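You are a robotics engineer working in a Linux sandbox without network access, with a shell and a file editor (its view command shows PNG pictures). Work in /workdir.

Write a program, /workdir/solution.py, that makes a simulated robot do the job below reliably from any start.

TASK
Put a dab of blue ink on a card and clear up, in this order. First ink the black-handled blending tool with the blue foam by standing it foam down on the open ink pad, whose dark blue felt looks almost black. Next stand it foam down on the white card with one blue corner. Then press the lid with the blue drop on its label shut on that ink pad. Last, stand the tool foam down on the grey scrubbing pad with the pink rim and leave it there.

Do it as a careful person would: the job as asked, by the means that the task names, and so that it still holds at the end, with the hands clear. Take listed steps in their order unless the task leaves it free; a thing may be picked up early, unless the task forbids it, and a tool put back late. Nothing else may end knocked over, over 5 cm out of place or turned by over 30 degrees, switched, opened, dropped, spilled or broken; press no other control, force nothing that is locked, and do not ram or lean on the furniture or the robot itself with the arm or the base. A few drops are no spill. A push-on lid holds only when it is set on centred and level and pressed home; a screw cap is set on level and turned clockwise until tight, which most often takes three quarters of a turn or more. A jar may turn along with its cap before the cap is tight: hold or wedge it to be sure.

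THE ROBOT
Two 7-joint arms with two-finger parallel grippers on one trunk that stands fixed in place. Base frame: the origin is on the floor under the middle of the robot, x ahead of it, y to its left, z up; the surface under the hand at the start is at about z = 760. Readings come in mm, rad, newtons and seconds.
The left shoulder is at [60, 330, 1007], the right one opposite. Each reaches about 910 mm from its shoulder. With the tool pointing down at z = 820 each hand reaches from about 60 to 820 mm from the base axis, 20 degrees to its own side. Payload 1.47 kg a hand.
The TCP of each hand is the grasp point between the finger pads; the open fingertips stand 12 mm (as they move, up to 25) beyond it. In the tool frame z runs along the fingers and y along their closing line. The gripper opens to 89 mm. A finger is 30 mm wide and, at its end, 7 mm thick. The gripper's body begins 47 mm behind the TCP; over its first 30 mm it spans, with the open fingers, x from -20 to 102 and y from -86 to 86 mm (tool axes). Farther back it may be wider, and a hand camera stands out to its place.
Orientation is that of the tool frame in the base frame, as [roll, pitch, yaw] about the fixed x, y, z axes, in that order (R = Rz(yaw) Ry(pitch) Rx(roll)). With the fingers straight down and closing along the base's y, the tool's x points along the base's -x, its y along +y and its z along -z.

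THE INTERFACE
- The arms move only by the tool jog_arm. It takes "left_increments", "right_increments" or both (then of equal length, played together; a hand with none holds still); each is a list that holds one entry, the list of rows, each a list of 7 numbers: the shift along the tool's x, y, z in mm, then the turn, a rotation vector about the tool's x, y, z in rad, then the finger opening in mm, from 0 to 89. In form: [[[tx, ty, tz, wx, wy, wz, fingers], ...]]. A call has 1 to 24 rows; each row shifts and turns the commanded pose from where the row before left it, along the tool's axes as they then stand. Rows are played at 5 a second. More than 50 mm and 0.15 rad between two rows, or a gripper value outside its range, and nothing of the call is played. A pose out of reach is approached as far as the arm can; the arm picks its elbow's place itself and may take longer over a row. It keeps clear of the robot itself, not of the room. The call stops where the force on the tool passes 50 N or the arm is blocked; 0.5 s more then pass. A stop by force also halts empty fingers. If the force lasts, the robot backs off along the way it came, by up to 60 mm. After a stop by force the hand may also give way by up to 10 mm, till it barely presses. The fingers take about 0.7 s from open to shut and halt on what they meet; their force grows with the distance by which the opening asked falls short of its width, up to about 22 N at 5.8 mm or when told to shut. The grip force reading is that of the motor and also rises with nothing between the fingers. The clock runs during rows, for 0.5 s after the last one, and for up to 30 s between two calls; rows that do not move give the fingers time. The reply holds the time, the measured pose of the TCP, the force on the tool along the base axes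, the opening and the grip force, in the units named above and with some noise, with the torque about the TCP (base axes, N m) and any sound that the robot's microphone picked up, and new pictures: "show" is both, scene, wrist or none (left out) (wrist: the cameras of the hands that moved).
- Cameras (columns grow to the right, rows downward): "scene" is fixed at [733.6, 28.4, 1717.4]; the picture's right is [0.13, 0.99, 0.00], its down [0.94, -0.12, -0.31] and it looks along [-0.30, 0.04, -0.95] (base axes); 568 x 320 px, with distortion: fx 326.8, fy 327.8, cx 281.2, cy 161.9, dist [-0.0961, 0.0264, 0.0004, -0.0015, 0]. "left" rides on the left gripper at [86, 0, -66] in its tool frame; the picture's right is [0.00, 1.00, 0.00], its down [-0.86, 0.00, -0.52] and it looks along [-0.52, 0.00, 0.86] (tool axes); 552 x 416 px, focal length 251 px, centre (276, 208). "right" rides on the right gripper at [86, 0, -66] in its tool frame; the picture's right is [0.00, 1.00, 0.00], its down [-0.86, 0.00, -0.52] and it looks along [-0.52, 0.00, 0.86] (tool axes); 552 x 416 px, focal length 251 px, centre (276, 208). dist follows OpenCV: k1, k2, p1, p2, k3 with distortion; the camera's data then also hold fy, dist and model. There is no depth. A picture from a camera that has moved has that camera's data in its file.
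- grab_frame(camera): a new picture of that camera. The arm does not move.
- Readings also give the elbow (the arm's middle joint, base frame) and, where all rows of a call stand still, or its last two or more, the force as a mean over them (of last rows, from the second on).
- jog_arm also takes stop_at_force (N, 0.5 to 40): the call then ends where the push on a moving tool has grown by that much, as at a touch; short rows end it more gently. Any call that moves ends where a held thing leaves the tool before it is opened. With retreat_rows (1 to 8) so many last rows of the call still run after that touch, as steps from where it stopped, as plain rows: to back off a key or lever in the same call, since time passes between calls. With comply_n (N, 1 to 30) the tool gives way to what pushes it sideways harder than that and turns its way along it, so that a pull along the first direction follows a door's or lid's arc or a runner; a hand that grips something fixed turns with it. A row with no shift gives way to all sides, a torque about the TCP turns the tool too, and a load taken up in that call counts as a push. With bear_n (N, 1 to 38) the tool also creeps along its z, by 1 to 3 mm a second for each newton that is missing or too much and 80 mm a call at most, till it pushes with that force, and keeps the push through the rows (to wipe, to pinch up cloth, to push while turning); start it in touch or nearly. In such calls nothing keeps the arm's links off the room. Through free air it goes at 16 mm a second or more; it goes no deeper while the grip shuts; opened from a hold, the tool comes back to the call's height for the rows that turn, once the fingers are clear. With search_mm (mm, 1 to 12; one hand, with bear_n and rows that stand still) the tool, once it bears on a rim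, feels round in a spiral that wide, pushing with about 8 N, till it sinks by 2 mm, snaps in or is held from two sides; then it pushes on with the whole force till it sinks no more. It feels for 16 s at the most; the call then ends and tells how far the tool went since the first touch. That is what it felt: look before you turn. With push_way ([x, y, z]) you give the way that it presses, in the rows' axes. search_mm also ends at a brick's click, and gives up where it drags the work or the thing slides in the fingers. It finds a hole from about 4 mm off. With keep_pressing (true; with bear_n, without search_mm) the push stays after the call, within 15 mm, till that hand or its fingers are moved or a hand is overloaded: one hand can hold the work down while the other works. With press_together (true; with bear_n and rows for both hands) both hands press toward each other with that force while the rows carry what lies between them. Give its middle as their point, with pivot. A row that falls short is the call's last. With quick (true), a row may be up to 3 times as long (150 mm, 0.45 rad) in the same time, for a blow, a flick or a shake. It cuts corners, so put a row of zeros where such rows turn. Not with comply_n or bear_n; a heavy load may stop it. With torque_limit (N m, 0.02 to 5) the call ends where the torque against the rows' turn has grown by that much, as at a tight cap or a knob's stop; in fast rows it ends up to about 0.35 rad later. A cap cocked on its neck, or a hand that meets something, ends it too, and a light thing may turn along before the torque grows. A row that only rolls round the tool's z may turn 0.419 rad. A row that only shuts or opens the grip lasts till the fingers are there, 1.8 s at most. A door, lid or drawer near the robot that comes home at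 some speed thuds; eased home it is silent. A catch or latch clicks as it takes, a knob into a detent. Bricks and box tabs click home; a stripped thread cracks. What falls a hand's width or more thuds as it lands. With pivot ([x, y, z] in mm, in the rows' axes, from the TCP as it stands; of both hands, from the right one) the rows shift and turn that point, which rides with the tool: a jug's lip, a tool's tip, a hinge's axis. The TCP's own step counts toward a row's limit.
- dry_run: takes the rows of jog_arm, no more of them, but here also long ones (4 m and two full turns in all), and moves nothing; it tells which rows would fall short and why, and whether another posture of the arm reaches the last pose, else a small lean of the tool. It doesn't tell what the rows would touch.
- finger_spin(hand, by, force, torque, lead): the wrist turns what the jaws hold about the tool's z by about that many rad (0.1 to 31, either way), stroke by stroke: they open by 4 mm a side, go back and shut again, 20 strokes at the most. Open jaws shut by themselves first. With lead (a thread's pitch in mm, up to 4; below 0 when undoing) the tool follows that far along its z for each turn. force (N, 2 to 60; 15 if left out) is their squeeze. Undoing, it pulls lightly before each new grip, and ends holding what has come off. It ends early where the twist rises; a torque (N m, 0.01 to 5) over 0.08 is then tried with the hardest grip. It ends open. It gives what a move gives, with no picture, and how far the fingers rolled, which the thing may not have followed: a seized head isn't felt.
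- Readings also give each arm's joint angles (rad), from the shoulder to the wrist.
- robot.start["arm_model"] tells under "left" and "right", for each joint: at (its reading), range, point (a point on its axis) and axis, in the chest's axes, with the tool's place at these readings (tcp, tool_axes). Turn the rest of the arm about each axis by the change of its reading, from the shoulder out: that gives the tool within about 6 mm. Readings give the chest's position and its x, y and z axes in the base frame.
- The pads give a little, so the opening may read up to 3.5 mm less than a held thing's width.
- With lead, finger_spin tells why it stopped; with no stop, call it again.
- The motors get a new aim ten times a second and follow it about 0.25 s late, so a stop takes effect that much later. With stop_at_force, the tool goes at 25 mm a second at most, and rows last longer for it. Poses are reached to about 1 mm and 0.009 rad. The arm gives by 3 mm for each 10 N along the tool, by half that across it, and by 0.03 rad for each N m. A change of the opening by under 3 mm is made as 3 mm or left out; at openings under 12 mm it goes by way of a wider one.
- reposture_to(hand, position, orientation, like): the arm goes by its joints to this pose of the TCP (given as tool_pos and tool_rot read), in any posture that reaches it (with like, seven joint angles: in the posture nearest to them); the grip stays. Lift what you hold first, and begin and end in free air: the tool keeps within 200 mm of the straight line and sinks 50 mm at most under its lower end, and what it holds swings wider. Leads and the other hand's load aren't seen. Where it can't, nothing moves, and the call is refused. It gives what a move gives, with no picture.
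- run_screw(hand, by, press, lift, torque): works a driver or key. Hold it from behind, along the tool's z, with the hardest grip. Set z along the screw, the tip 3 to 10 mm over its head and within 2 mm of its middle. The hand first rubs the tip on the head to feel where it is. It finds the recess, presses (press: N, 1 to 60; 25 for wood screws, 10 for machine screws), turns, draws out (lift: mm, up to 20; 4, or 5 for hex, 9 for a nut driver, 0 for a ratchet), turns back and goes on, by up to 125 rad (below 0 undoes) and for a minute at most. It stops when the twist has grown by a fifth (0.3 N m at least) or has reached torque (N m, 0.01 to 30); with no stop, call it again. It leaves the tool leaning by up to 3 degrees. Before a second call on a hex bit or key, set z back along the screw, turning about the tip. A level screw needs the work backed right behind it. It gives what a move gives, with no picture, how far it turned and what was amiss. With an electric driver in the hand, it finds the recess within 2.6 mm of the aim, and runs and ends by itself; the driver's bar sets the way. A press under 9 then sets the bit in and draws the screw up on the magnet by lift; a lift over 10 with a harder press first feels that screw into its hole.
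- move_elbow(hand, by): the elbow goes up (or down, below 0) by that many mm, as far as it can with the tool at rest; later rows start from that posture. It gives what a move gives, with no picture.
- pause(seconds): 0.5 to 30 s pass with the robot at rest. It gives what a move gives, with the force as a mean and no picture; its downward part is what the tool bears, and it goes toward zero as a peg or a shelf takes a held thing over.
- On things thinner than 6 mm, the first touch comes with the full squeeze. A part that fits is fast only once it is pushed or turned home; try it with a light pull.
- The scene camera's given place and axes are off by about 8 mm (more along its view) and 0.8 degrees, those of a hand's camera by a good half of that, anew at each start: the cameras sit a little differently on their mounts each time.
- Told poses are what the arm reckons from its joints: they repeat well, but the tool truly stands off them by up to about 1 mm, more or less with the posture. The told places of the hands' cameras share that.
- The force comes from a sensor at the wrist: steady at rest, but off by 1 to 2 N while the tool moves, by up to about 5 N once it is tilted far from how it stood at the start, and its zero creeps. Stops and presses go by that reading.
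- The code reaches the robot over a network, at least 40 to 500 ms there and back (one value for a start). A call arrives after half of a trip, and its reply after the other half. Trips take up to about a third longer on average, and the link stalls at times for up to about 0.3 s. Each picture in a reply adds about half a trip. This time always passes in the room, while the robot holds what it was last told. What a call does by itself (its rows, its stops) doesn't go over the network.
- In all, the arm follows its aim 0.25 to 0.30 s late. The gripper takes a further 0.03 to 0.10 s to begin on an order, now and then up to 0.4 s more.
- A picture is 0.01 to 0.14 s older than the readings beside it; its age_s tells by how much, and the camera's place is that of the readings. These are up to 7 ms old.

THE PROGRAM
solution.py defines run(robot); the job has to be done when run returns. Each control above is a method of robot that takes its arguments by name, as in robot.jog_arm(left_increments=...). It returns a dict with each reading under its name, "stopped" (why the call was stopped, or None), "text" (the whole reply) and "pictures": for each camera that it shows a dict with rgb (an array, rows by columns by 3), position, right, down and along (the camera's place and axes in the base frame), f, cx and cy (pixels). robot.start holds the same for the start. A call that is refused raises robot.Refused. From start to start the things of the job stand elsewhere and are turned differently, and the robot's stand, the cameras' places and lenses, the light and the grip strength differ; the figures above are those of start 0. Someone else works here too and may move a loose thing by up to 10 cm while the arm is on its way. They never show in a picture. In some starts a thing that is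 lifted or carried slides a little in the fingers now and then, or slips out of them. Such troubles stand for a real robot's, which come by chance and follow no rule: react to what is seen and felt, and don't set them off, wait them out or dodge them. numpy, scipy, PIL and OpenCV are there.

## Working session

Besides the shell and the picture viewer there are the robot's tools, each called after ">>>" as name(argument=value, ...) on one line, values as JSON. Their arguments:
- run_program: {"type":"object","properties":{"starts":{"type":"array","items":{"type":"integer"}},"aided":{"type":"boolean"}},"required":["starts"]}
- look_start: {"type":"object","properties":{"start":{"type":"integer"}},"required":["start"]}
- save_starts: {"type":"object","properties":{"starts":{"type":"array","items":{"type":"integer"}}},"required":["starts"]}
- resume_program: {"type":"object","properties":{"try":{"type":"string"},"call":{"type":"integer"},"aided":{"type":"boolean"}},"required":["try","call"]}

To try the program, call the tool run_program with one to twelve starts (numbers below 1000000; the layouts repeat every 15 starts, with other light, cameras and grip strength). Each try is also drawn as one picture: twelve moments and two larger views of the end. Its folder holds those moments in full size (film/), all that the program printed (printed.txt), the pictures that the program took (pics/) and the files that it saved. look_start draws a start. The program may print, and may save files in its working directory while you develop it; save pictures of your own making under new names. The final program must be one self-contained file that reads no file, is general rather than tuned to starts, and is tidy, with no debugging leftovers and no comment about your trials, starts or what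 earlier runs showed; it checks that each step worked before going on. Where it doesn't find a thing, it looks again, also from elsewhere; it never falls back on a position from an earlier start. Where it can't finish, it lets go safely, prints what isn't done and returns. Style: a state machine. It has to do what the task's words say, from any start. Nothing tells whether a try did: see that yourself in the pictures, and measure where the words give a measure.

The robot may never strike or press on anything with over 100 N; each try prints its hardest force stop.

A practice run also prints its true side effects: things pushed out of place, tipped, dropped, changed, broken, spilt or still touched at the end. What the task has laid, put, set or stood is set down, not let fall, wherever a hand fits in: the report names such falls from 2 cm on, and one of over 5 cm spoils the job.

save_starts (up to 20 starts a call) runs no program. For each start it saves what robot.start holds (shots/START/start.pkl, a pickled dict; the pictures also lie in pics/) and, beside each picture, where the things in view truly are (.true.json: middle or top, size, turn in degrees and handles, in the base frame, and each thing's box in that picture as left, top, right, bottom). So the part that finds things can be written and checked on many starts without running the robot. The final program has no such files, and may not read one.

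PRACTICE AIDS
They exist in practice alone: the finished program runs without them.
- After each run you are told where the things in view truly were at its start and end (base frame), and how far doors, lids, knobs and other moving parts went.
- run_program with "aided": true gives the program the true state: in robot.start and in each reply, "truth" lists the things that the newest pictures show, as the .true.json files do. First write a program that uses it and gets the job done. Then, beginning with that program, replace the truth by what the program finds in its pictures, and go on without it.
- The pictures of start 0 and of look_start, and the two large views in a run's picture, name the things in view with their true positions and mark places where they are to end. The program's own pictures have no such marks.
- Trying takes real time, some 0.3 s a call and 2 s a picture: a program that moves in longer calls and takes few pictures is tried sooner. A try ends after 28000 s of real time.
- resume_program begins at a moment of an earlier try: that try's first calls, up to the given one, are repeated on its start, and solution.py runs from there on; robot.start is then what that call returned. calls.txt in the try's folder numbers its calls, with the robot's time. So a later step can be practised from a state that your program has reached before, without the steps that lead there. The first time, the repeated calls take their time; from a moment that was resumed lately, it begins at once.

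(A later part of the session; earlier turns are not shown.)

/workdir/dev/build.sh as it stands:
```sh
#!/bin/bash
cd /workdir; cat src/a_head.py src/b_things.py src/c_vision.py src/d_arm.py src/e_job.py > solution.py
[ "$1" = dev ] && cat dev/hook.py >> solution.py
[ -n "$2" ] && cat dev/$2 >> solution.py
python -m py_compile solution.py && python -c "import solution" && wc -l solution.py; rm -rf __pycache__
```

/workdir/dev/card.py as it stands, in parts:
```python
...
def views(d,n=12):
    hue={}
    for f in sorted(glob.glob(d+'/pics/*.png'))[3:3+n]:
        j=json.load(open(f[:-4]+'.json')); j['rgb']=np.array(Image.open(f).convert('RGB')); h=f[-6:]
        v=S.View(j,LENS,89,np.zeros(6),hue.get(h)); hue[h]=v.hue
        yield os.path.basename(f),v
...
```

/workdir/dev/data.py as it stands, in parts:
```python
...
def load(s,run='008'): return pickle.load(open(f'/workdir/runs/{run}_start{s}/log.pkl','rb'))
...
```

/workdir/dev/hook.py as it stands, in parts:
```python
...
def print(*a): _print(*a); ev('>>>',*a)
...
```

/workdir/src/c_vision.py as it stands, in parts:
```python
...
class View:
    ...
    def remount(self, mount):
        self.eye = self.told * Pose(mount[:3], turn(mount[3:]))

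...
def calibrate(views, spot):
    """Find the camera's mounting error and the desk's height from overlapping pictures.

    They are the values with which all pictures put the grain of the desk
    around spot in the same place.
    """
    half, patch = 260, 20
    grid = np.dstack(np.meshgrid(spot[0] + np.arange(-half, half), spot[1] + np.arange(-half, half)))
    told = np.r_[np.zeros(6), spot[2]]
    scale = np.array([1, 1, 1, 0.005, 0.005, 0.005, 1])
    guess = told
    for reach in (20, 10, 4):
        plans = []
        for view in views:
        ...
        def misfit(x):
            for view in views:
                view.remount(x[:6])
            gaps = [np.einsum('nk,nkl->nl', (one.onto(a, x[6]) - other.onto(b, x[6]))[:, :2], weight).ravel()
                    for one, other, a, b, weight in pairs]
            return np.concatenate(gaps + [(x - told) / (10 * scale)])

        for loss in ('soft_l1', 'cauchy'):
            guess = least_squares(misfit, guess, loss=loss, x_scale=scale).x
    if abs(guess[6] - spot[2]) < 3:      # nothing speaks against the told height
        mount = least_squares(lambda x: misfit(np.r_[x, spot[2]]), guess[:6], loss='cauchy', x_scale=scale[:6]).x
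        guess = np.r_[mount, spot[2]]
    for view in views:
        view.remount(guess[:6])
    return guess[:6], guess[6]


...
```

```bash
cd /workdir && python - <<'E'
def sub(p,a,b):
    s=open(p).read(); assert s.count(a)==1,(p,a); open(p,'w').write(s.replace(a,b))
sub('src/c_vision.py','''    """Find the camera's mounting error and the desk's height from overlapping pictures.

    They are the values with which all pictures put the grain of the desk
    around spot in the same place.
    """''','''    """Find the desk's height and the camera's mounting error from overlapping pictures.

    They are the values with which all pictures put the grain of the desk
    around spot in the same place. The mounting error is given as a function
    of the height that is settled on.
    """''')
sub('src/c_vision.py','''    if abs(guess[6] - spot[2]) < 3:      # nothing speaks against the told height
        mount = least_squares(lambda x: misfit(np.r_[x, spot[2]]), guess[:6], loss='cauchy', x_scale=scale[:6]).x
        guess = np.r_[mount, spot[2]]
    for view in views:
        view.remount(guess[:6])
    return guess[:6], guess[6]
''','''
    def mount_for(desk):
        return least_squares(lambda x: misfit(np.r_[x, desk]), guess[:6], loss='cauchy', x_scale=scale[:6]).x

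    return guess[6], mount_for
''')
E
dev/build.sh; cat > dev/cal.py <<'E'
import sys,glob,json,os
sys.path.insert(0,'/workdir/dev')
from card import *
def one(d):
    V=list(views(d,12)); out=[]
    for side,name in ((1,'left'),(-1,'right')):
        vs=[v for n,v in V if name in n]
        if len(vs)!=6: return None
        out.append(S.calibrate(vs,np.array([620,130*side,760.]))[0]-760)
    return d.split('start')[-1],out
if __name__=='__main__':
    ds={d.split('start')[-1]:d for p in sys.argv[1:] for d in sorted(glob.glob(f'/workdir/runs/{p}*'))}
    R=[r for r in Pool(4).map(one,list(ds.values())) if r]; A=np.array([r[1] for r in R])
    print(len(R),'starts; single: mean',A.mean(0).round(2),'sd',A.std(0).round(2),'max',np.abs(A).max(0).round(1),'; mean of both: sd',A.mean(1).std().round(2),'max',np.abs(A.mean(1)).max().round(1))
    print([(n,np.round(a,1).tolist()) for n,a in R if np.abs(a).max()>1.6])
E
python dev/cal.py 027 029 032 033 034 036 038
```

```text
1383 solution.py
49 starts; single: mean [-0.35  0.59] sd [0.63 0.87] max [2.4 3.1] ; mean of both: sd 0.53 max 1.6
[('606', [0.5, 1.9]), ('135003', [-0.4, 2.6]), ('30013', [-2.4, 0.9]), ('90000', [-0.4, 1.8]), ('345001', [-0.3, 1.7]), ('360012', [-0.0, -3.1])]
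```

```bash
cd /workdir && python - <<'E'
import json,glob,os,numpy as np,cv2
d='runs/038_start315007/pics/'
out=[]
for n in '059_right 080_right 096_right 113_right 119_left 126_left 128_left 138_left'.split():
    j=json.load(open(d+n+'.json')); im=cv2.imread(d+n+'.png')
    X,Y=np.meshgrid(np.arange(790,560,-0.75),np.arange(160,-90,-0.75),indexing='ij')
    P=np.dstack([X,Y,0*X+764])-j['position']
    u=P@j['right']/(P@j['along'])*j['f']+j['cx']; v=P@j['down']/(P@j['along'])*j['f']+j['cy']
    o=cv2.remap(im,u.astype('f4'),v.astype('f4'),cv2.INTER_LINEAR); o=(255*(o/255.)**0.7).astype('u1')
    for c,a,col in (([665,48],-7,(0,255,0)),([646,46],8,(0,0,255))):
        a=np.radians(a); R=np.array([[np.cos(a),-np.sin(a)],[np.sin(a),np.cos(a)]]); C=np.array([[48,34.5],[-48,34.5],[-48,-34.5],[48,-34.5]])@R.T+c
        cv2.polylines(o,[np.c_[(160-C[:,1])/0.75,(790-C[:,0])/0.75].astype(np.int32)],True,col,1)
    cv2.putText(o,n,(4,16),0,0.5,(0,255,255),1); out.append(o)
cv2.imwrite('dev/a.png',np.vstack([np.hstack(out[:4]),np.hstack(out[4:])]))
E
sed -n 92,114p runs/038_start315007/calls.txt | tr '\n' ';' | sed 's/jog_arm/j/g'
```

```text
92 191.7 s reposture_to;93 193.5 s reposture_to;94 197.8 s j;95 198.0 s grab_frame;96 199.5 s j;97 202.8 s j;98 204.4 s j;99 205.7 s j;100 208.8 s j;101 209.0 s grab_frame;102 211.0 s j;103 211.2 s grab_frame;104 212.9 s j;105 214.2 s j;106 216.8 s j;107 219.6 s j;108 221.7 s j;109 223.4 s j;110 224.7 s j;111 227.1 s j;112 227.2 s grab_frame;113 228.8 s j;114 231.3 s j;
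```

View /workdir/dev/a.png

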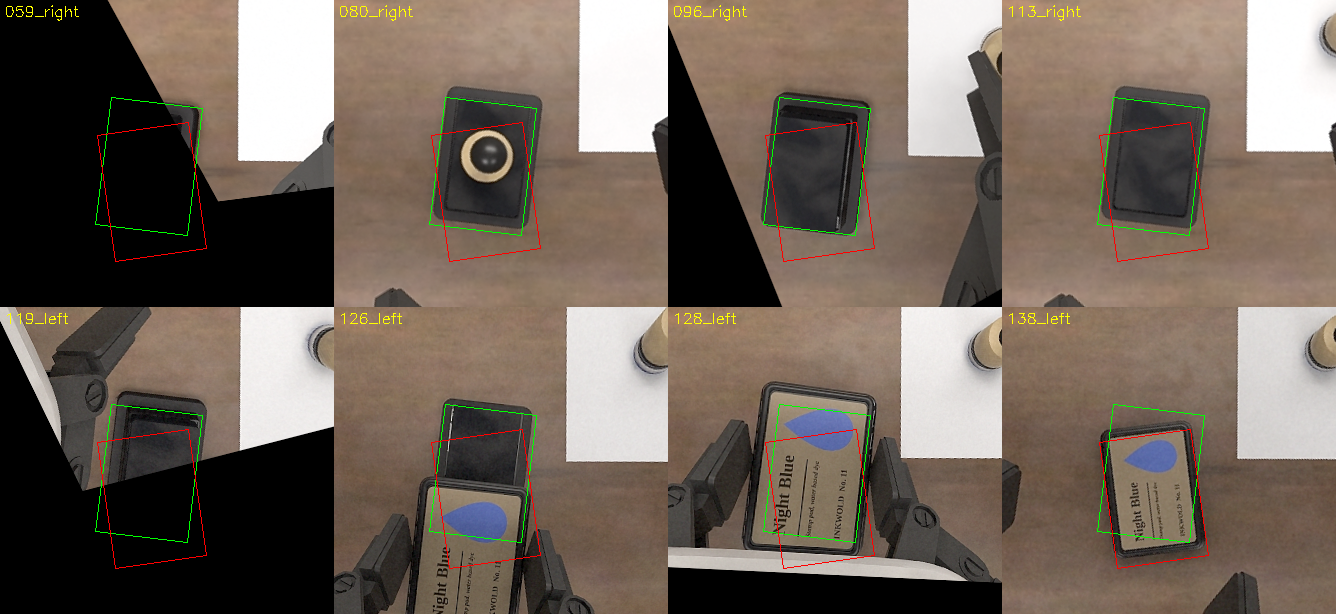

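```bash
cd /workdir && wc -l src/*.py && cat src/a_head.py src/b_things.py
```

```text
  104 src/a_head.py
   58 src/b_things.py
  375 src/c_vision.py
  217 src/d_arm.py
  629 src/e_job.py
 1383 total
"""Dab blue ink on a card and clear up.

The blending tool is stood on the open ink pad, then on the card; the lid is
pressed shut on the pad; the tool is left standing on the scrubbing pad.
Everything is found with the hand cameras, and looked at again just before it
is touched. Units are mm, rad and N; places are in the base frame.
"""
import contextlib
import functools
import itertools

import cv2
import numpy as np
from scipy.ndimage import gaussian_filter1d
from scipy.optimize import least_squares, minimize
from scipy.spatial.transform import Rotation

UP = np.array([0.0, 0.0, 1.0])
rad = np.radians
norm = np.linalg.norm


class Trouble(Exception):
    """A step did not go as planned."""


# ------------------------------------------------------------------ geometry

def turn(vector):
    return Rotation.from_rotvec(vector).as_matrix()


def wrap(angle):
    return (angle + np.pi) % (2 * np.pi) - np.pi


def heading(yaw):
    return np.array([np.cos(yaw), np.sin(yaw), 0.0])


def bearing(vector):
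    return np.arctan2(vector[1], vector[0])


def swing_to(axis):
    """The rotation vector that takes the vertical to this axis."""
    cross = np.array([-axis[1], axis[0], 0.0])
    return cross * np.arctan2(norm(cross), axis[2]) / max(norm(cross), 1e-9)


class Pose:
    """A place p and axes R. Calling it maps its own points to the outer frame."""

    def __init__(self, p, R=np.eye(3)):
        self.p, self.R = np.array(p, float), R

    def __call__(self, points):
        return np.asarray(points, float) @ self.R.T + self.p

    def __mul__(self, other):
        return Pose(self(other.p), self.R @ other.R)

    def inverse(self):
        return Pose(-self.p @ self.R, self.R.T)

    def shifted(self, by):
        return Pose(self.p + by, self.R)

    def nudged(self, by, pivot):
        """Shifted by by[:3] and turned by by[3:] about its own point pivot."""
        R = turn(by[3:]) @ self.R
        return Pose(self(pivot) + by[:3] - R @ pivot, R)

    @property
    def yaw(self):
        return bearing(self.R[:, 0])

    @property
    def tilt(self):
        return norm(swing_to(self.R[:, 2]))


def level(p, yaw=0.0):
    return Pose(p, turn(yaw * UP))


def outline(length, width, corner, z, x=0.0, y=0.0):
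    """The points of a rectangle with rounded corners."""
    points = []
    for quarter, (sx, sy) in enumerate(((1, 1), (-1, 1), (-1, -1), (1, -1))):
        middle = [x + sx * (length / 2 - corner), y + sy * (width / 2 - corner), z]
        points += [middle + corner * heading(rad(90 * quarter + a)) for a in (0, 22.5, 45, 67.5, 90)]
    return np.array(points)


def slab(length, width, corner, low, high):
    return np.vstack([outline(length, width, corner, z) for z in (low, high)])


def lathe(*profile):
    """A convex body of revolution, from (height, radius) pairs."""
    return np.vstack([outline(2 * r, 2 * r, r, z) for z, r in profile])


# -------------------------------------------------------------------- things

class Thing:
    """What a thing looks like: convex parts (colour, points), from below upward.

    Its frame lies in the middle of its foot, with x along its length. A first
    part of a "not" colour is a margin around it. least is how well each colour
    has to agree with a picture. It is searched for as a patch of the key
    colour, key_size wide and key_height above the foot.
    """

    def __init__(self, name, size, parts, least, key, key_size, key_height):
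        self.name, self.size, self.parts, self.least = name, np.array(size, float), parts, least
        self.key, self.key_size, self.key_height = key, key_size, key_height
        self.height = size[2]
        self.middle = np.array([0, 0, self.height / 2])
        self.body = [points for colour, points in parts if not colour.startswith('not')]


PAD = Thing('open ink pad', (96, 69, 16), [
    ('not black', slab(110, 83, 10, 0, 5)),
    ('black', slab(96, 69, 6, 0, 5)),
    ('black', slab(78, 51, 3, 5, 16))], (0.4, 0.65), 'black', 60, 8)
LID = Thing('lid', (96, 69, 14), [
    ('black', np.vstack([slab(96, 69, 6, 0, 5), outline(91, 64, 6, 14)])),
    ('not black', outline(80, 53, 2, 14)),
    ('blue', np.vstack([outline(22, 26, 11, 14, 23, -6), [[23, 19, 14]]]))], (0.0, 0.5, 0.3), 'blue', 22, 14)
CARD = Thing('card', (140, 108, 1), [
    ('not pale', outline(156, 124, 8, 1)),
    ('pale', outline(140, 108, 0, 1))], (0.4, 0.8), 'pale', 100, 1)
SCRUBBER = Thing('scrubbing pad', (135, 95, 14), [
    ('pink', slab(135, 95, 9, 0, 13)),
    ('pale', outline(126, 86, 6, 14))], (0.3, 0.4), 'pale', 80, 14)
TOOL = Thing('blending tool', (33, 33, 78), [
    ('pale', lathe((0, 15), (5.2, 15.4))),
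    ('black', lathe((5.2, 14.8), (8, 14.8))),
    ('tan', lathe((8, 15), (25.2, 15))),
    ('black', lathe((25.2, 9), (30.5, 5.2))),
    ('black', lathe((30.5, 5.2), (39, 4.2))),
    ('black', lathe((39, 4.2), (49, 5.5))),
    ('black', lathe((49, 5.5), (59, 7.7), (67, 8.4), (73.5, 7.3), (77.5, 3.5)))], (-1, 0.1, 0.4), 'tan', 22, 24)

LABEL = np.array([80.0, 53.0])         # on the lid
FLANGE = np.array([96.0, 69.0])        # the ink pad's foot
FLANGE_HEIGHT = 4
FELT = np.array([76.0, 49.0])
SEAT_HEIGHT = 6.4                      # of the lid's foot when it sits on the pad, not yet pressed
SLEEVE_CORNER = np.array([40.0, 26.5, 4.0])      # inside the lid, where it fits round the pad's rim
LID_OPENING = 82
LID_SQUEEZE = 56                       # a full grip, yet fingers that lose the lid do not sweep shut over the pad
SKIRT_GRIP = 67.3                      # at a smaller opening the fingers hold the lid by its upper step
DRUM = np.array([0.0, 0.0, 17.0])      # the middle of the tool's wooden part
BULB = np.array([0.0, 0.0, 68.0])      # where the tool's handle is thickest
UPRIGHT = rad(15)                      # the most that a standing tool may seem to lean
LYING_TILT = rad(99)                   # it lies on its drum's edge and that bulb
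LYING_HEIGHT = 16                      # of the middle of its drum
```

```bash
cd /workdir && cat src/c_vision.py
```

```text
# -------------------------------------------------------------------- vision

DESK_HUE = np.array([0.225, -0.21])    # log red/green and blue/green of the wood in white light


def fingertip(opening):
    """How far the fingertips stand beyond the TCP."""
    return float(np.interp(opening, [0, 14, 40, 69, 89], [24.5, 25.2, 24.2, 18.8, 12]))


def gripper_parts(opening):
    """The convex pieces of the gripper that its own camera sees."""
    gap, tip = opening / 2, fingertip(opening)
    sections = [(16, gap, gap + 7, tip), (16, gap, gap + 8, tip - 14), (16, gap, gap + 14, tip - 22),
                (16, gap, gap + 16, tip - 40), (22, gap - 3, gap + 28, tip - 44),
                (22, gap / 2, 0.6 * gap + 42, -52), (22, 0, 0.6 * gap + 42, -70)]
    for side in (-1, 1):
        rings = [[[x, side * y, z] for x in (-half, half) for y in (inner, outer)]
                 for half, inner, outer, z in sections]
        for ring, following in zip(rings, rings[1:]):
            yield np.array(ring + following)
    yield np.array(list(itertools.product((-20, 30), (-50, 50), (-54, -70))))


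def fill(image, pixels, value):
    hull = cv2.convexHull(np.round(8 * np.clip(pixels, -3000, 3000)).astype(np.int32))
    cv2.fillConvexPoly(image, hull, value, shift=3)


def sample(image, pixels):
    return cv2.remap(image, pixels.astype(np.float32), None, cv2.INTER_LINEAR)


def soften(image):
    return cv2.blur(cv2.blur(image, (71, 71)), (71, 71))


def disc(size):
    return cv2.getStructuringElement(cv2.MORPH_ELLIPSE, (int(size) | 1,) * 2)


def told_pose(picture):
    return Pose(picture['position'], np.array([picture[k] for k in ('right', 'down', 'along')]).T)


class View:
    """One picture of a hand camera: where it was taken from, and its colours."""

    def __init__(self, picture, lens, opening, mount, hue):
        self.rgb = np.asarray(picture['rgb'], np.float32)
        self.grey = self.rgb.mean(2)
        self.focal = picture['f']
        self.centre = np.array([picture['cx'], picture['cy']]) - 0.5
        self.told = told_pose(picture)
        self.hand = self.told * lens.inverse()
        self.remount(mount)
        self.free = np.ones(self.grey.shape, np.uint8)
        self.hide(gripper_parts(opening), self.hand)
        self.read_colours(hue)

    def remount(self, mount):
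        self.eye = self.told * Pose(mount[:3], turn(mount[3:]))

    def project(self, points):
        q = (points - self.eye.p) @ self.eye.R
        return self.centre + self.focal * q[..., :2] / np.maximum(q[..., 2:], 1e-3)

    def onto(self, pixels, z):
        """Where these pixels' rays meet the height z."""
        flat = (pixels - self.centre) / self.focal
        rays = np.concatenate([flat, np.ones_like(flat[..., :1])], -1) @ self.eye.R.T
        return self.eye.p + rays * (z - self.eye.p[2]) / np.minimum(rays[..., 2:], -1e-3)

    def hide(self, parts, pose):
        """Leave what these parts cover out of all later measuring."""
        covered = np.zeros_like(self.free)
        for points in parts:
            fill(covered, self.project(pose(points)), 1)
        self.free[cv2.dilate(covered, disc(7)) > 0] = 0

    def read_colours(self, hue):
        """Rate each pixel from -1 to 1 for each colour, with the desk as the standard."""
        r, g, b = cv2.split(np.log(cv2.GaussianBlur(self.rgb, (0, 0), 0.8) + 4))
        hues = np.dstack([r - g, b - g])
        desk = self.free > 0
        self.hue = np.median(hues[desk], 0) if hue is None else hue
        desk &= np.abs(hues - self.hue).max(2) < 0.08
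        weight = desk.astype(np.float32) + 0.02
        light = g - soften(np.where(desk, g, np.median(g[desk] if desk.any() else g)) * weight) / soften(weight)
        unclipped = np.clip((252 - self.rgb.min(2, keepdims=True)) / 15, 0, 1)
        red, blue = cv2.split(np.float32((hues - self.hue + DESK_HUE) * unclipped))
        warm, purple = (red - blue) / 2, red + blue
        self.bluish = blue - np.maximum(red, 0)
        tests = {
            'black': [(-0.05 - light - 2.4 * np.maximum(warm, 0)) / 0.2, (0.3 + warm) / 0.1],
            'pale': [(light + 0.25) / 0.2, (0.11 - warm) / 0.05, (0.25 - purple) / 0.1],
            'tan': [(light + 0.6) / 0.2, (warm - 0.07) / 0.04, (0.1 * np.maximum(light, 0) - 0.095 - purple) / 0.04],
            'blue': [(light + 0.8) / 0.2, (-0.15 - warm) / 0.08, (purple - 0.05) / 0.08],
            'pink': [(light + 1.0) / 0.2, (warm - 0.02) / 0.05, (purple - 0.22) / 0.1]}
        self.colour = {name: np.clip(np.min(terms, 0), -1, 1) for name, terms in tests.items()}


def calibrate(views, spot):
    """Find the desk's height and the camera's mounting error from overlapping pictures.

    They are the values with which all pictures put the grain of the desk
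    around spot in the same place. The mounting error is given as a function
    of the height that is settled on.
    """
    half, patch = 260, 20
    grid = np.dstack(np.meshgrid(spot[0] + np.arange(-half, half), spot[1] + np.arange(-half, half)))
    told = np.r_[np.zeros(6), spot[2]]
    scale = np.array([1, 1, 1, 0.005, 0.005, 0.005, 1])
    guess = told
    for reach in (20, 10, 4):
        plans = []
        for view in views:
            view.remount(guess[:6])
            pixels = view.project(np.dstack([grid, np.full(grid.shape[:2], guess[6])]))
            plan = np.log(sample(view.grey, pixels) + 10)
            seen = sample(cv2.erode(view.free, disc(2 * reach + 5)), pixels)
            seen = cv2.erode(seen, np.ones((2 * patch + 7,) * 2, np.uint8), borderValue=0)
            plans.append((view, cv2.GaussianBlur(plan, (0, 0), 1.6) - cv2.GaussianBlur(plan, (0, 0), 6), seen))
        pairs = []
        for (one, plan, seen), (other, other_plan, other_seen) in itertools.combinations(plans, 2):
            matches = []
            wide = patch + reach
            for row, col in itertools.product(range(wide, 2 * half - wide - 1, patch), repeat=2):
                if seen[row, col] and other_seen[row, col]:
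                    match = match_patch(plan[row - patch:row + patch + 1, col - patch:col + patch + 1],
                                        other_plan[row - wide:row + wide + 1, col - wide:col + wide + 1])
                    if match:
                        here = np.r_[grid[row, col], guess[6]]
                        matches.append((one.project(here), other.project(here + np.r_[match[0], 0]), match[1]))
            if matches:
                pairs.append((one, other, *map(np.array, zip(*matches))))

        def misfit(x):
            for view in views:
                view.remount(x[:6])
            gaps = [np.einsum('nk,nkl->nl', (one.onto(a, x[6]) - other.onto(b, x[6]))[:, :2], weight).ravel()
                    for one, other, a, b, weight in pairs]
            return np.concatenate(gaps + [(x - told) / (10 * scale)])

        for loss in ('soft_l1', 'cauchy'):
            guess = least_squares(misfit, guess, loss=loss, x_scale=scale).x

    def mount_for(desk):
        return least_squares(lambda x: misfit(np.r_[x, desk]), guess[:6], loss='cauchy', x_scale=scale[:6]).x

    return guess[6], mount_for


def match_patch(patch, area):
    """Where the patch lies in the area, from its middle, with a 2 x 2 weight; or None."""
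    scores = cv2.matchTemplate(area, patch, cv2.TM_CCOEFF_NORMED)
    _, best, _, (col, row) = cv2.minMaxLoc(scores)
    if best < 0.6 or min(col, row) == 0 or max(col, row) == len(scores) - 1:
        return None
    n = scores[row - 1:row + 2, col - 1:col + 2]
    mixed = (n[0, 2] + n[2, 0] - n[2, 2] - n[0, 0]) / 4
    sharpness = np.array([[2 * best - n[1, 0] - n[1, 2], mixed], [mixed, 2 * best - n[0, 1] - n[2, 1]]])
    if np.linalg.eigvalsh(sharpness)[0] < 1e-3:
        return None
    fine = np.linalg.solve(sharpness, [(n[1, 2] - n[1, 0]) / 2, (n[2, 1] - n[0, 1]) / 2])
    if np.abs(fine).max() > 1.5:
        return None
    return fine + [col, row] - len(scores) // 2, 2.5 * np.linalg.cholesky(sharpness / max(1 - best, 0.08))


class Matcher:
    """Tells how well a thing, drawn at some pose, agrees with the colours in some views."""

    def __init__(self, thing, views, near):
        self.thing, self.views = thing, views
        self.colours = list(dict.fromkeys(colour for colour, _ in thing.parts))
        self.points = np.vstack([points for _, points in thing.parts])
        self.ends = np.cumsum([0] + [len(points) for _, points in thing.parts])
        self.ratings = [np.dstack([0 * view.grey] + [self.rating(view, colour, near) for colour in self.colours])
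                        for view in views]

    def rating(self, view, colour, near):
        if colour.startswith('not'):
            return -view.colour[colour[4:]] * view.free
        rating = view.colour[colour] * view.free
        if self.thing is TOOL:      # against a wide patch of its own colour a part tells nothing
            radius = (23 if colour == 'tan' else 15) * view.focal / norm(near - view.eye.p)
            core = cv2.distanceTransform(np.uint8(rating > 0), cv2.DIST_L2, 5) > radius
            wide = cv2.distanceTransform(np.uint8(~core), cv2.DIST_L2, 5) < 1.2 * radius
            rating[wide & (rating > 0)] = 0.1
        return rating

    def drawings(self, pose):
        """For each view: the thing's colour numbers, their ratings, and which pixels are in sight."""
        for view, ratings in zip(self.views, self.ratings):
            pixels = view.project(pose(self.points))
            size = np.array(view.grey.shape[::-1])
            low = np.clip(pixels.min(0), 0, size - 1).astype(int)
            high = np.clip(pixels.max(0) + 2, low + 1, size).astype(int)
            window = np.s_[low[1]:high[1], low[0]:high[0]]
            drawing = np.zeros((high - low)[::-1], np.uint8)
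            from_above = pose.inverse()(view.eye.p)[2] > self.thing.middle[2] / 2
            for k in range(len(self.thing.parts))[::1 if from_above else -1]:
                number = self.colours.index(self.thing.parts[k][0]) + 1
                fill(drawing, pixels[self.ends[k]:self.ends[k + 1]] - low, number)
            yield drawing, np.take_along_axis(ratings[window], drawing[..., None], 2)[..., 0], view.free[window]

    def score(self, pose):
        """The pixels that agree, less those that do not."""
        return sum(rated.sum() for _, rated, _ in self.drawings(pose))

    def agreement(self, pose):
        """The mean rating of each colour's visible pixels, in the view where it is worst."""
        bins = len(self.colours) + 1
        return np.min([np.bincount(drawing.ravel(), rated.ravel(), bins)
                       / (np.bincount(drawing.ravel(), free.ravel(), bins) + 10)
                       for drawing, rated, free in self.drawings(pose)], 0)[1:]

    def accepts(self, pose, share):
        """Is this share of the thing in sight, and does it look as it should?"""
        span = np.linspace(-0.45, 0.45, 7)
        points = pose(np.array(list(itertools.product(span, span, (0.1, 0.5, 0.9)))) * self.thing.size)
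        sight = min(sample(view.free, view.project(points)[None]).mean() for view in self.views)
        return sight > share and all(self.agreement(pose) > self.thing.least)

    def refine(self, pose, ways):
        """Climb to the best pose; the rows of ways are first steps, as for Pose.nudged."""
        ways = np.array(ways, float)
        x = np.zeros(len(ways))
        for step in (1.0, 0.4):
            simplex = x + step * np.vstack([0 * x, np.eye(len(x))])
            options = dict(initial_simplex=simplex, xatol=0.04, fatol=np.inf, maxfev=250)
            x = minimize(lambda x: 5 * x @ x - self.score(pose.nudged(x @ ways, self.thing.middle)), x,
                         method='Nelder-Mead', options=options).x
        return pose.nudged(x @ ways, self.thing.middle)


STEPS = np.diag([5, 5, 5, 0.12, 0.12, 0.12])
SLIDE = STEPS[[0, 1, 5]]
FREE_DOUBT = np.array([20, 20, 20, 0.5, 0.5, 0.5])
FLAT_DOUBT = np.array([20, 20, 20, 1e-4, 1e-4, 0.5])


def tool_ways(pose):
    """The five ways in which the tool can be seen to move."""
    return np.vstack([STEPS[:3], np.c_[np.zeros((2, 3)), 0.12 * pose.R[:, :2].T]])


def bare_desk(view, grid):
    """At which of these places does the view show nothing but the desk?"""
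    bare = np.max([view.colour[name] for name in ('black', 'pale', 'pink')], 0) < 0
    return cv2.medianBlur(sample(np.uint8(bare) * view.free, view.project(grid)), 3) > 0


def patches(view, thing, floor):
    """The middles of the patches in a view that could be the thing's key colour."""
    z = floor + thing.key_height
    grid = np.dstack(np.meshgrid(np.arange(330, 950, 2.0), np.arange(-650, 650, 2.0), z))
    plan = sample(np.maximum(view.colour[thing.key], 0) * view.free, view.project(grid))
    width = int(thing.key_size / 2) | 1
    if thing is TOOL:      # the handle hides the middle of the drum; labels are of its colour, but wide
        plan = cv2.morphologyEx(cv2.medianBlur(plan, 3), cv2.MORPH_CLOSE, disc(width + 2))
        plan -= np.minimum(plan, cv2.dilate(cv2.erode(plan, disc(2 * width + 1)), disc(3 * width)))
    strength = cv2.blur(plan, (width, width)) - 0.8 * cv2.blur(plan, (2 * width + 1,) * 2)
    found = []
    while len(found) < (12 if thing is TOOL else 4):
        _, best, _, (col, row) = cv2.minMaxLoc(strength)
        if best < 0.12:
            break
        found.append(grid[row, col])
        cv2.circle(strength, (col, row), width, 0, -1)
    return found


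def guesses(thing, patch, floor):
    """The poses in which the thing would show its key colour at this patch."""
    foot = np.r_[patch[:2], floor]
    if thing is not TOOL:
        key = np.array([23, -3, 0]) if thing is LID else np.zeros(3)
        return [level(foot, yaw) * Pose(-key) for yaw in rad(np.arange(0, 360 if thing is LID else 180, 10))]
    lying = Pose([0, 0, LYING_HEIGHT], turn([0, LYING_TILT, 0])) * Pose(-DRUM)
    return [level(foot)] + [level(foot, yaw) * lying for yaw in rad(np.arange(0, 360, 12))]


def is_right_one(view, thing, pose, familiar):
    """Does it show the blue that tells it from others of its kind, as far as this view can tell?"""
    if thing is TOOL:
        if pose.tilt < UPRIGHT:
            return familiar
        eye = pose.inverse()(view.eye.p)
        foam = lathe(*itertools.product((-2, 0, 2), (12, 14, 16)))
        blue = np.sort(sample(view.bluish, view.project(pose(foam))[None])[0])[-6]
        return blue > (0.16 if eye[2] < 0 and norm(eye) < 280 else -0.06)
    if thing is CARD and not familiar:
        corners = np.stack([outline(*(CARD.size[:2] - 2 * np.array(inset)), 0, 1)[::5]
                            for inset in itertools.product((2, 4, 6, 9), repeat=2)], 1)
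        pixels = view.project(pose(corners))
        red, _, blue = cv2.split(sample(view.rgb, pixels) + 4)
        paper = (blue > 0.8 * np.median(blue)) & (sample(view.free, pixels) > 0)
        tints = np.sort(np.sort(np.where(paper, np.log(blue / red), -1))[:, -3:].mean(1))
        return tints[2] > -0.5 and tints[3] > tints[2] + 0.06
    return True


def search(view, thing, desk, last=None):
    """The pose of the thing in a view, or None; last is where it was seen before."""
    floor = np.clip(last.p[2], desk, desk + PAD.height) if last and last.tilt < UPRIGHT else desk
    found = []
    for poses in [guesses(thing, patch, floor) for patch in patches(view, thing, floor)] + [[last]] * bool(last):
        matcher = Matcher(thing, [view], poses[0].p)
        pose = matcher.refine(max(poses, key=matcher.score), SLIDE)
        familiar = last is not None and norm(pose.p - last.p) < 200
        if matcher.accepts(pose, 0.7 if familiar else 0.9) and is_right_one(view, thing, pose, familiar):
            found.append((familiar + np.mean(matcher.agreement(pose)), pose))
    return max(found, key=lambda entry: entry[0])[1] if found else None


def trace(view, thing, pose, doubt):
    """Fit the lid's label or the pad's flange to its edges in a view, to a fraction of a pixel.

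    doubt bounds the change of the pose, as for Pose.nudged. Gives None where the edges are not there.
    """
    half, margin, rising = (LABEL / 2, 4, -1) if thing is LID else (FLANGE / 2, 9, 1)
    points, outward = [], []
    for axis, side in itertools.product((0, 1), (-1, 1)):
        normal, along = side * np.eye(3)[axis], np.eye(3)[1 - axis]
        faces_eye = pose.inverse()(view.eye.p) @ normal > half[axis]
        z = LID.height if thing is LID else 0 if faces_eye else FLANGE_HEIGHT
        for t in np.arange(margin - half[1 - axis], half[1 - axis] - margin, 1.5):
            points.append([half[axis] * normal + (t + d) * along + z * UP for d in (-0.5, 0, 0.5)])
            outward.append(normal)
    points, outward = np.array(points), np.array(outward)
    x = np.zeros(6)
    for reach in (7, 4, 2.5):
        pixels = view.project(pose.nudged(x, thing.middle)(points))
        beyond = view.project(pose.nudged(x, thing.middle)(points[:, 1] + outward)) - pixels[:, 1]
        normals = (pixels[:, 2] - pixels[:, 0])[:, ::-1] * [1, -1]
        normals *= (np.sign((normals * beyond).sum(1)) / norm(normals, axis=1))[:, None]
        offsets = np.arange(-reach - 1, reach + 1.1, 0.25)
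        lines = [pixels[:, k, None] + offsets[:, None] * normals[:, None] for k in range(3)]
        profile = np.mean([sample(view.grey, line) for line in lines], 0)
        slope = rising * gaussian_filter1d(profile, 3, axis=1, order=1)
        peak = slope[:, 4:-4].argmax(1) + 4
        before, at, after = (slope[np.arange(len(peak)), peak + d] for d in (-1, 0, 1))
        edge = offsets[peak] + 0.125 * (after - before) / np.maximum(2 * at - before - after, 1e-6)
        seen = sample(view.free, lines[1]).min(1) > 0
        good = seen & (at > 0.015 * profile.mean(1)) & (at >= np.maximum(before, after))
        target = pixels[:, 1] + edge[:, None] * normals

        def gaps(x):
            return ((view.project(pose.nudged(x, thing.middle)(points[:, 1])) - target) * normals).sum(1)[good]

        x = least_squares(lambda x: np.r_[gaps(x), x / doubt], x, loss='soft_l1' if reach > 5 else 'cauchy',
                          f_scale=0.4, x_scale=STEPS.diagonal()).x
    close = np.abs(gaps(x)) < 0.8
    if close.sum() < 0.7 * seen.sum() or np.abs(outward[good][close]).sum(0)[:2].min() < 15:
        return None
    return pose.nudged(x, thing.middle)


def find_in_hand(view, thing, expected):
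    """The pose of a held thing, which may have slid or swung between the fingers; or None."""
    matcher = Matcher(thing, [view], expected.p)
    hand, between = view.hand, expected.inverse()(view.hand([0, 0, 15]))
    slips = [np.r_[hand.R @ [x, 0, z], hand.R[:, 1] * swing]
             for x, z, swing in itertools.product((0, -7, 7), (0, -7, 7, 14), (0, -0.25, 0.25, -0.5, 0.5))]
    pose = max((expected.nudged(slip, between) for slip in slips),
               key=lambda pose: matcher.score(pose) - 20 * norm(pose.p - expected.p))
    if thing is LID:
        ways = np.array([np.r_[5 * hand.R[:, 0], 0, 0, 0], np.r_[5 * hand.R[:, 2], 0, 0, 0],
                         np.r_[0, 0, 0, 0.12 * hand.R[:, 1]]])
        pose = trace(view, LID, expected, FREE_DOUBT) or trace(view, LID, matcher.refine(pose, ways), FREE_DOUBT)
    else:
        pose = matcher.refine(pose, tool_ways(pose))
    return pose if pose and matcher.accepts(pose, 0.3) else None
```

```bash
cd /workdir && cat src/d_arm.py
```

```text
# ---------------------------------------------------------------------- arms

REACH = 642                  # from the shoulder to the middle of the wrist, nearly stretched
WRIST_LENGTH = 247           # from the TCP back to the wrist's last bend
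WRIST_OFFSET = 76            # of that bend from the hand's axis
ROLL_LIMIT = rad(158)
OPEN = 89
BUMP_FORCE = 15              # N; more than the force sensor can be off


def attitude(yaw, lean):
    """The hand's axes with the camera on the side of yaw and the fingers leaning that way."""
    return turn(yaw * UP) @ turn([0, -lean, 0]) @ np.diag([1.0, -1.0, -1.0])


def swing_and_twist(R):
    """The hand's axes as a swing away from straight down, followed by a twist about the vertical."""
    swing = swing_to(-R[:, 2])
    twist = bearing(turn(-swing) @ R[:, 0])
    return turn(-twist * UP) @ swing, twist


def angle_between(one, other):
    return np.arccos(np.clip((np.trace(one.R.T @ other.R) - 1) / 2, -1, 1))


def hand_at(point, R, own_point):
    """The pose with axes R that has its own_point at point."""
    return Pose(point - R @ own_point, R)


def finger_corner(opening):
    """The lowest point of the fingers of a leaning hand."""
    return np.array([-15.5, 0.0, fingertip(opening)])


@functools.lru_cache
def hand_points(opening):
    """Points that fill the fingers, and points that fill the rest of the hand."""
    def block(*limits):
        half = np.array(list(itertools.product(
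            *(np.linspace(low, high, int((high - low) / 12) + 2) for low, high in limits))))
        return np.vstack([half, half * [1, -1, 1]])
    gap = opening / 2
    return block((-15.5, 15.5), (gap, gap + 8), (-20, fingertip(opening))), np.vstack([
        block((-20, 20), (gap, gap + 30), (-47, -20)), block((-20, 20), (0, gap + 42), (-80, -47)),
        block((20, 102), (0, 45), (-90, -47)), block((-48, 48), (0, 55), (-170, -80))])


class Arm:
    """One arm with its gripper and camera, and what it holds."""

    def __init__(self, robot, name):
        self.robot, self.name, self.reply = robot, name, robot.start
        self.side = 1 if name == 'left' else -1
        self.shoulder = np.array(robot.start['chest position']) + [60, 330 * self.side, 0]
        self.lens = self.pose.inverse() * told_pose(robot.start['pictures'][name])
        self.mount, self.hue, self.calibrated = np.zeros(6), None, False
        self.grip = OPEN
        self.load = self.held = None      # the thing in the fingers, and its pose in the hand's frame
        self.parked = self.heard_snap = False

    def reading(self, name):
        return self.reply[f'{self.name}_{name}']

    @property
    def pose(self):
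        return Pose(self.reading('tool_pos'), Rotation.from_euler('xyz', self.reading('tool_rot')).as_matrix())

    def direction(self, point):
        return bearing(point - self.shoulder)

    def roll(self, pose):
        """About how far the last joint is turned in this pose."""
        return wrap(swing_and_twist(pose.R)[1] - self.direction(pose([0, 0, -WRIST_LENGTH])))

    def strain(self, pose):
        """0 for an easy pose, more toward the arm's limits, infinite beyond them."""
        wrist = pose.inverse()(self.shoulder) + [0, 0, WRIST_LENGTH]
        stretch = np.hypot(wrist[2], norm(wrist[:2]) - WRIST_OFFSET)
        roll = abs(self.roll(pose))
        if stretch > REACH or roll > ROLL_LIMIT:
            return np.inf
        return max(0, stretch - REACH + 50) / 25 + (roll / ROLL_LIMIT) ** 2

    def aimed_at(self, spot, distance, yaw, lean):
        """The pose in which the camera looks at the spot."""
        return hand_at(spot, attitude(yaw, lean), self.lens([0, 0, distance]))

    def way(self, start, goal, pivot):
        """Poses from start to goal, with the hand's point pivot going straight."""
        (swing, twist), (last_swing, last_twist) = swing_and_twist(start.R), swing_and_twist(goal.R)
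        roll = self.roll(start)
        if norm(start.p - self.pose.p) < 5:      # near half a turn, only the joint tells which way round
            joint = self.side * self.reading('joint angles')[6]
            roll = joint + wrap(roll - joint)
        turned = wrap(last_twist - self.roll(goal) - twist + roll) + self.roll(goal) - roll
        count = 1 + int(max(norm(goal.p - start.p) / 40, (abs(turned) + norm(last_swing - swing)) / 0.13))
        poses = []
        for t in np.linspace(0, 1, count + 1):
            R = turn((twist + t * turned) * UP) @ turn(swing + t * (last_swing - swing)) @ attitude(0, 0)
            poses.append(hand_at(start(pivot) + t * (goal(pivot) - start(pivot)), R, pivot))
        return poses

    def is_cramped(self):
        """Is this a posture from which reaching out may wind a joint to its stop?"""
        joints = np.array(self.reading('joint angles'))
        return joints[1] < 0.05 or np.abs(joints[[0, 2, 4]]).max() > 2.1

    def unwind(self, goal):
        """Go to the goal by the joints, ending with the elbow up and the wrist unwound."""
        self.parked = False
        angles = Rotation.from_matrix(goal.R).as_euler('xyz').tolist()
        roomy = [-self.side * float(self.direction(goal.p)), 0.4, 0, 1.6, 0, 1.2, 0]
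        self.reply = self.robot.reposture_to(hand=self.name, position=goal.p.tolist(), orientation=angles, like=roomy)
        if self.reply['stopped']:
            raise Trouble(f'the {self.name} arm was stopped: {self.reply["stopped"]}')

    def points(self):
        """Points that fill the hand and its load."""
        load = [self.held(points) for points in self.load.body] if self.load else []
        return np.vstack([*hand_points(round(self.reading('opening'))), *load])

    def play(self, poses, step=48, **options):
        """Go through the poses by rows of at most step mm. Tells why that was stopped, if so."""
        rows = []
        for before, pose in zip([self.pose] + poses, poses):
            change = before.inverse() * pose
            spin = Rotation.from_matrix(change.R).as_rotvec()
            count = 1 + int(max(norm(change.p) / step, norm(spin) / 0.145))
            rows += [np.r_[turn(-spin * k / count) @ change.p / count, spin / count, self.grip].tolist()
                     for k in range(count)]
        self.parked = False
        for first in range(0, len(rows), 24):
            self.reply = self.robot.jog_arm(**{f'{self.name}_increments': [rows[first:first + 24]]}, **options)
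            self.heard_snap |= 'snap' in self.reply['text']
            if self.reply['stopped']:
                break
        return self.reply['stopped']

    def move(self, *poses, within=6.0):
        """Move through free air and come to rest at the last pose."""
        goal = poses[-1]
        for _ in range(4):
            stopped = self.play([*poses, goal, goal])
            if not stopped and norm(self.reading('force')) > BUMP_FORCE:
                stopped = 'it met something'
                self.play([self.pose.shifted(20 * UP)])
            if self.load and (stopped or not self.holds()):
                self.play([self.pose] * 4)
                self.check_load()
            if stopped:
                raise Trouble(f'the {self.name} arm was stopped: {stopped}')
            if np.abs(self.pose.p - goal.p).max() < within:
                return
            poses = [goal]
        if norm(self.pose.p - goal.p) > 6:
            raise Trouble(f'the {self.name} arm fell short of its aim')

    def rise(self, by):
        self.move(self.pose.shifted(by * UP))

    def lower(self, z, force, creep):
        """Lower the TCP to z, the last creep mm slowly. Tells whether it met that force first."""
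        start = self.pose
        heights = np.r_[np.arange(start.p[2], z + creep, -4.5), np.arange(min(z + creep, start.p[2]), z, -1.2), z, z]
        touched = self.play([start.shifted((h - start.p[2]) * UP) for h in heights[1:]], stop_at_force=force)
        self.check_load()
        return bool(touched)

    def press(self, z, force):
        """Push down on something that the TCP meets at z, till it snaps or bears that force, and ease off.

        The arm bends under the load, so each step also gives way sideways. Tells whether the push was made.
        """
        idle, steps = np.array(self.reading('force')), []
        self.heard_snap = pushed = False
        while not pushed and len(steps) < 22 and self.pose.p[2] > z - 8:
            load = self.reading('force') - idle
            if load[2] > 8 and self.pose.p[2] > z + 5:
                break
            pushed = self.heard_snap or load[2] > force
            steps.append(np.r_[0.3 * load[:2], -2.5])
            if self.play([self.pose.shifted(steps[-1])] * 3):
                return False
        self.play([self.pose.shifted(-back) for back in np.cumsum(steps[::-1], 0)])
        return pushed

    def set_grip(self, opening):
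        self.grip = opening
        self.play([self.pose] * 2)

    def take(self, thing, pose, squeeze, most):
        """Drive the fingers toward the opening squeeze, on a thing that lies at pose and is at most this wide."""
        self.set_grip(squeeze)
        if not squeeze + 6 < self.reading('opening') < most:
            raise Trouble(f'the fingers missed the {thing.name}')
        self.load, self.held = thing, self.pose.inverse() * pose

    def holds(self):
        return self.load is not None and self.reading('opening') > self.grip + 5

    def check_load(self):
        if self.load and not self.holds():
            raise Trouble(f'the {self.load.name} slipped out of the fingers')

    def let_go(self):
        self.load = None
        self.set_grip(min(OPEN, max(self.grip, self.reading('opening') + 24)))

    def look(self):
        picture = self.robot.grab_frame(camera=self.name)['pictures'][self.name]
        view = View(picture, self.lens, self.reading('opening'), self.mount, self.hue)
        self.hue = view.hue
        return view
```

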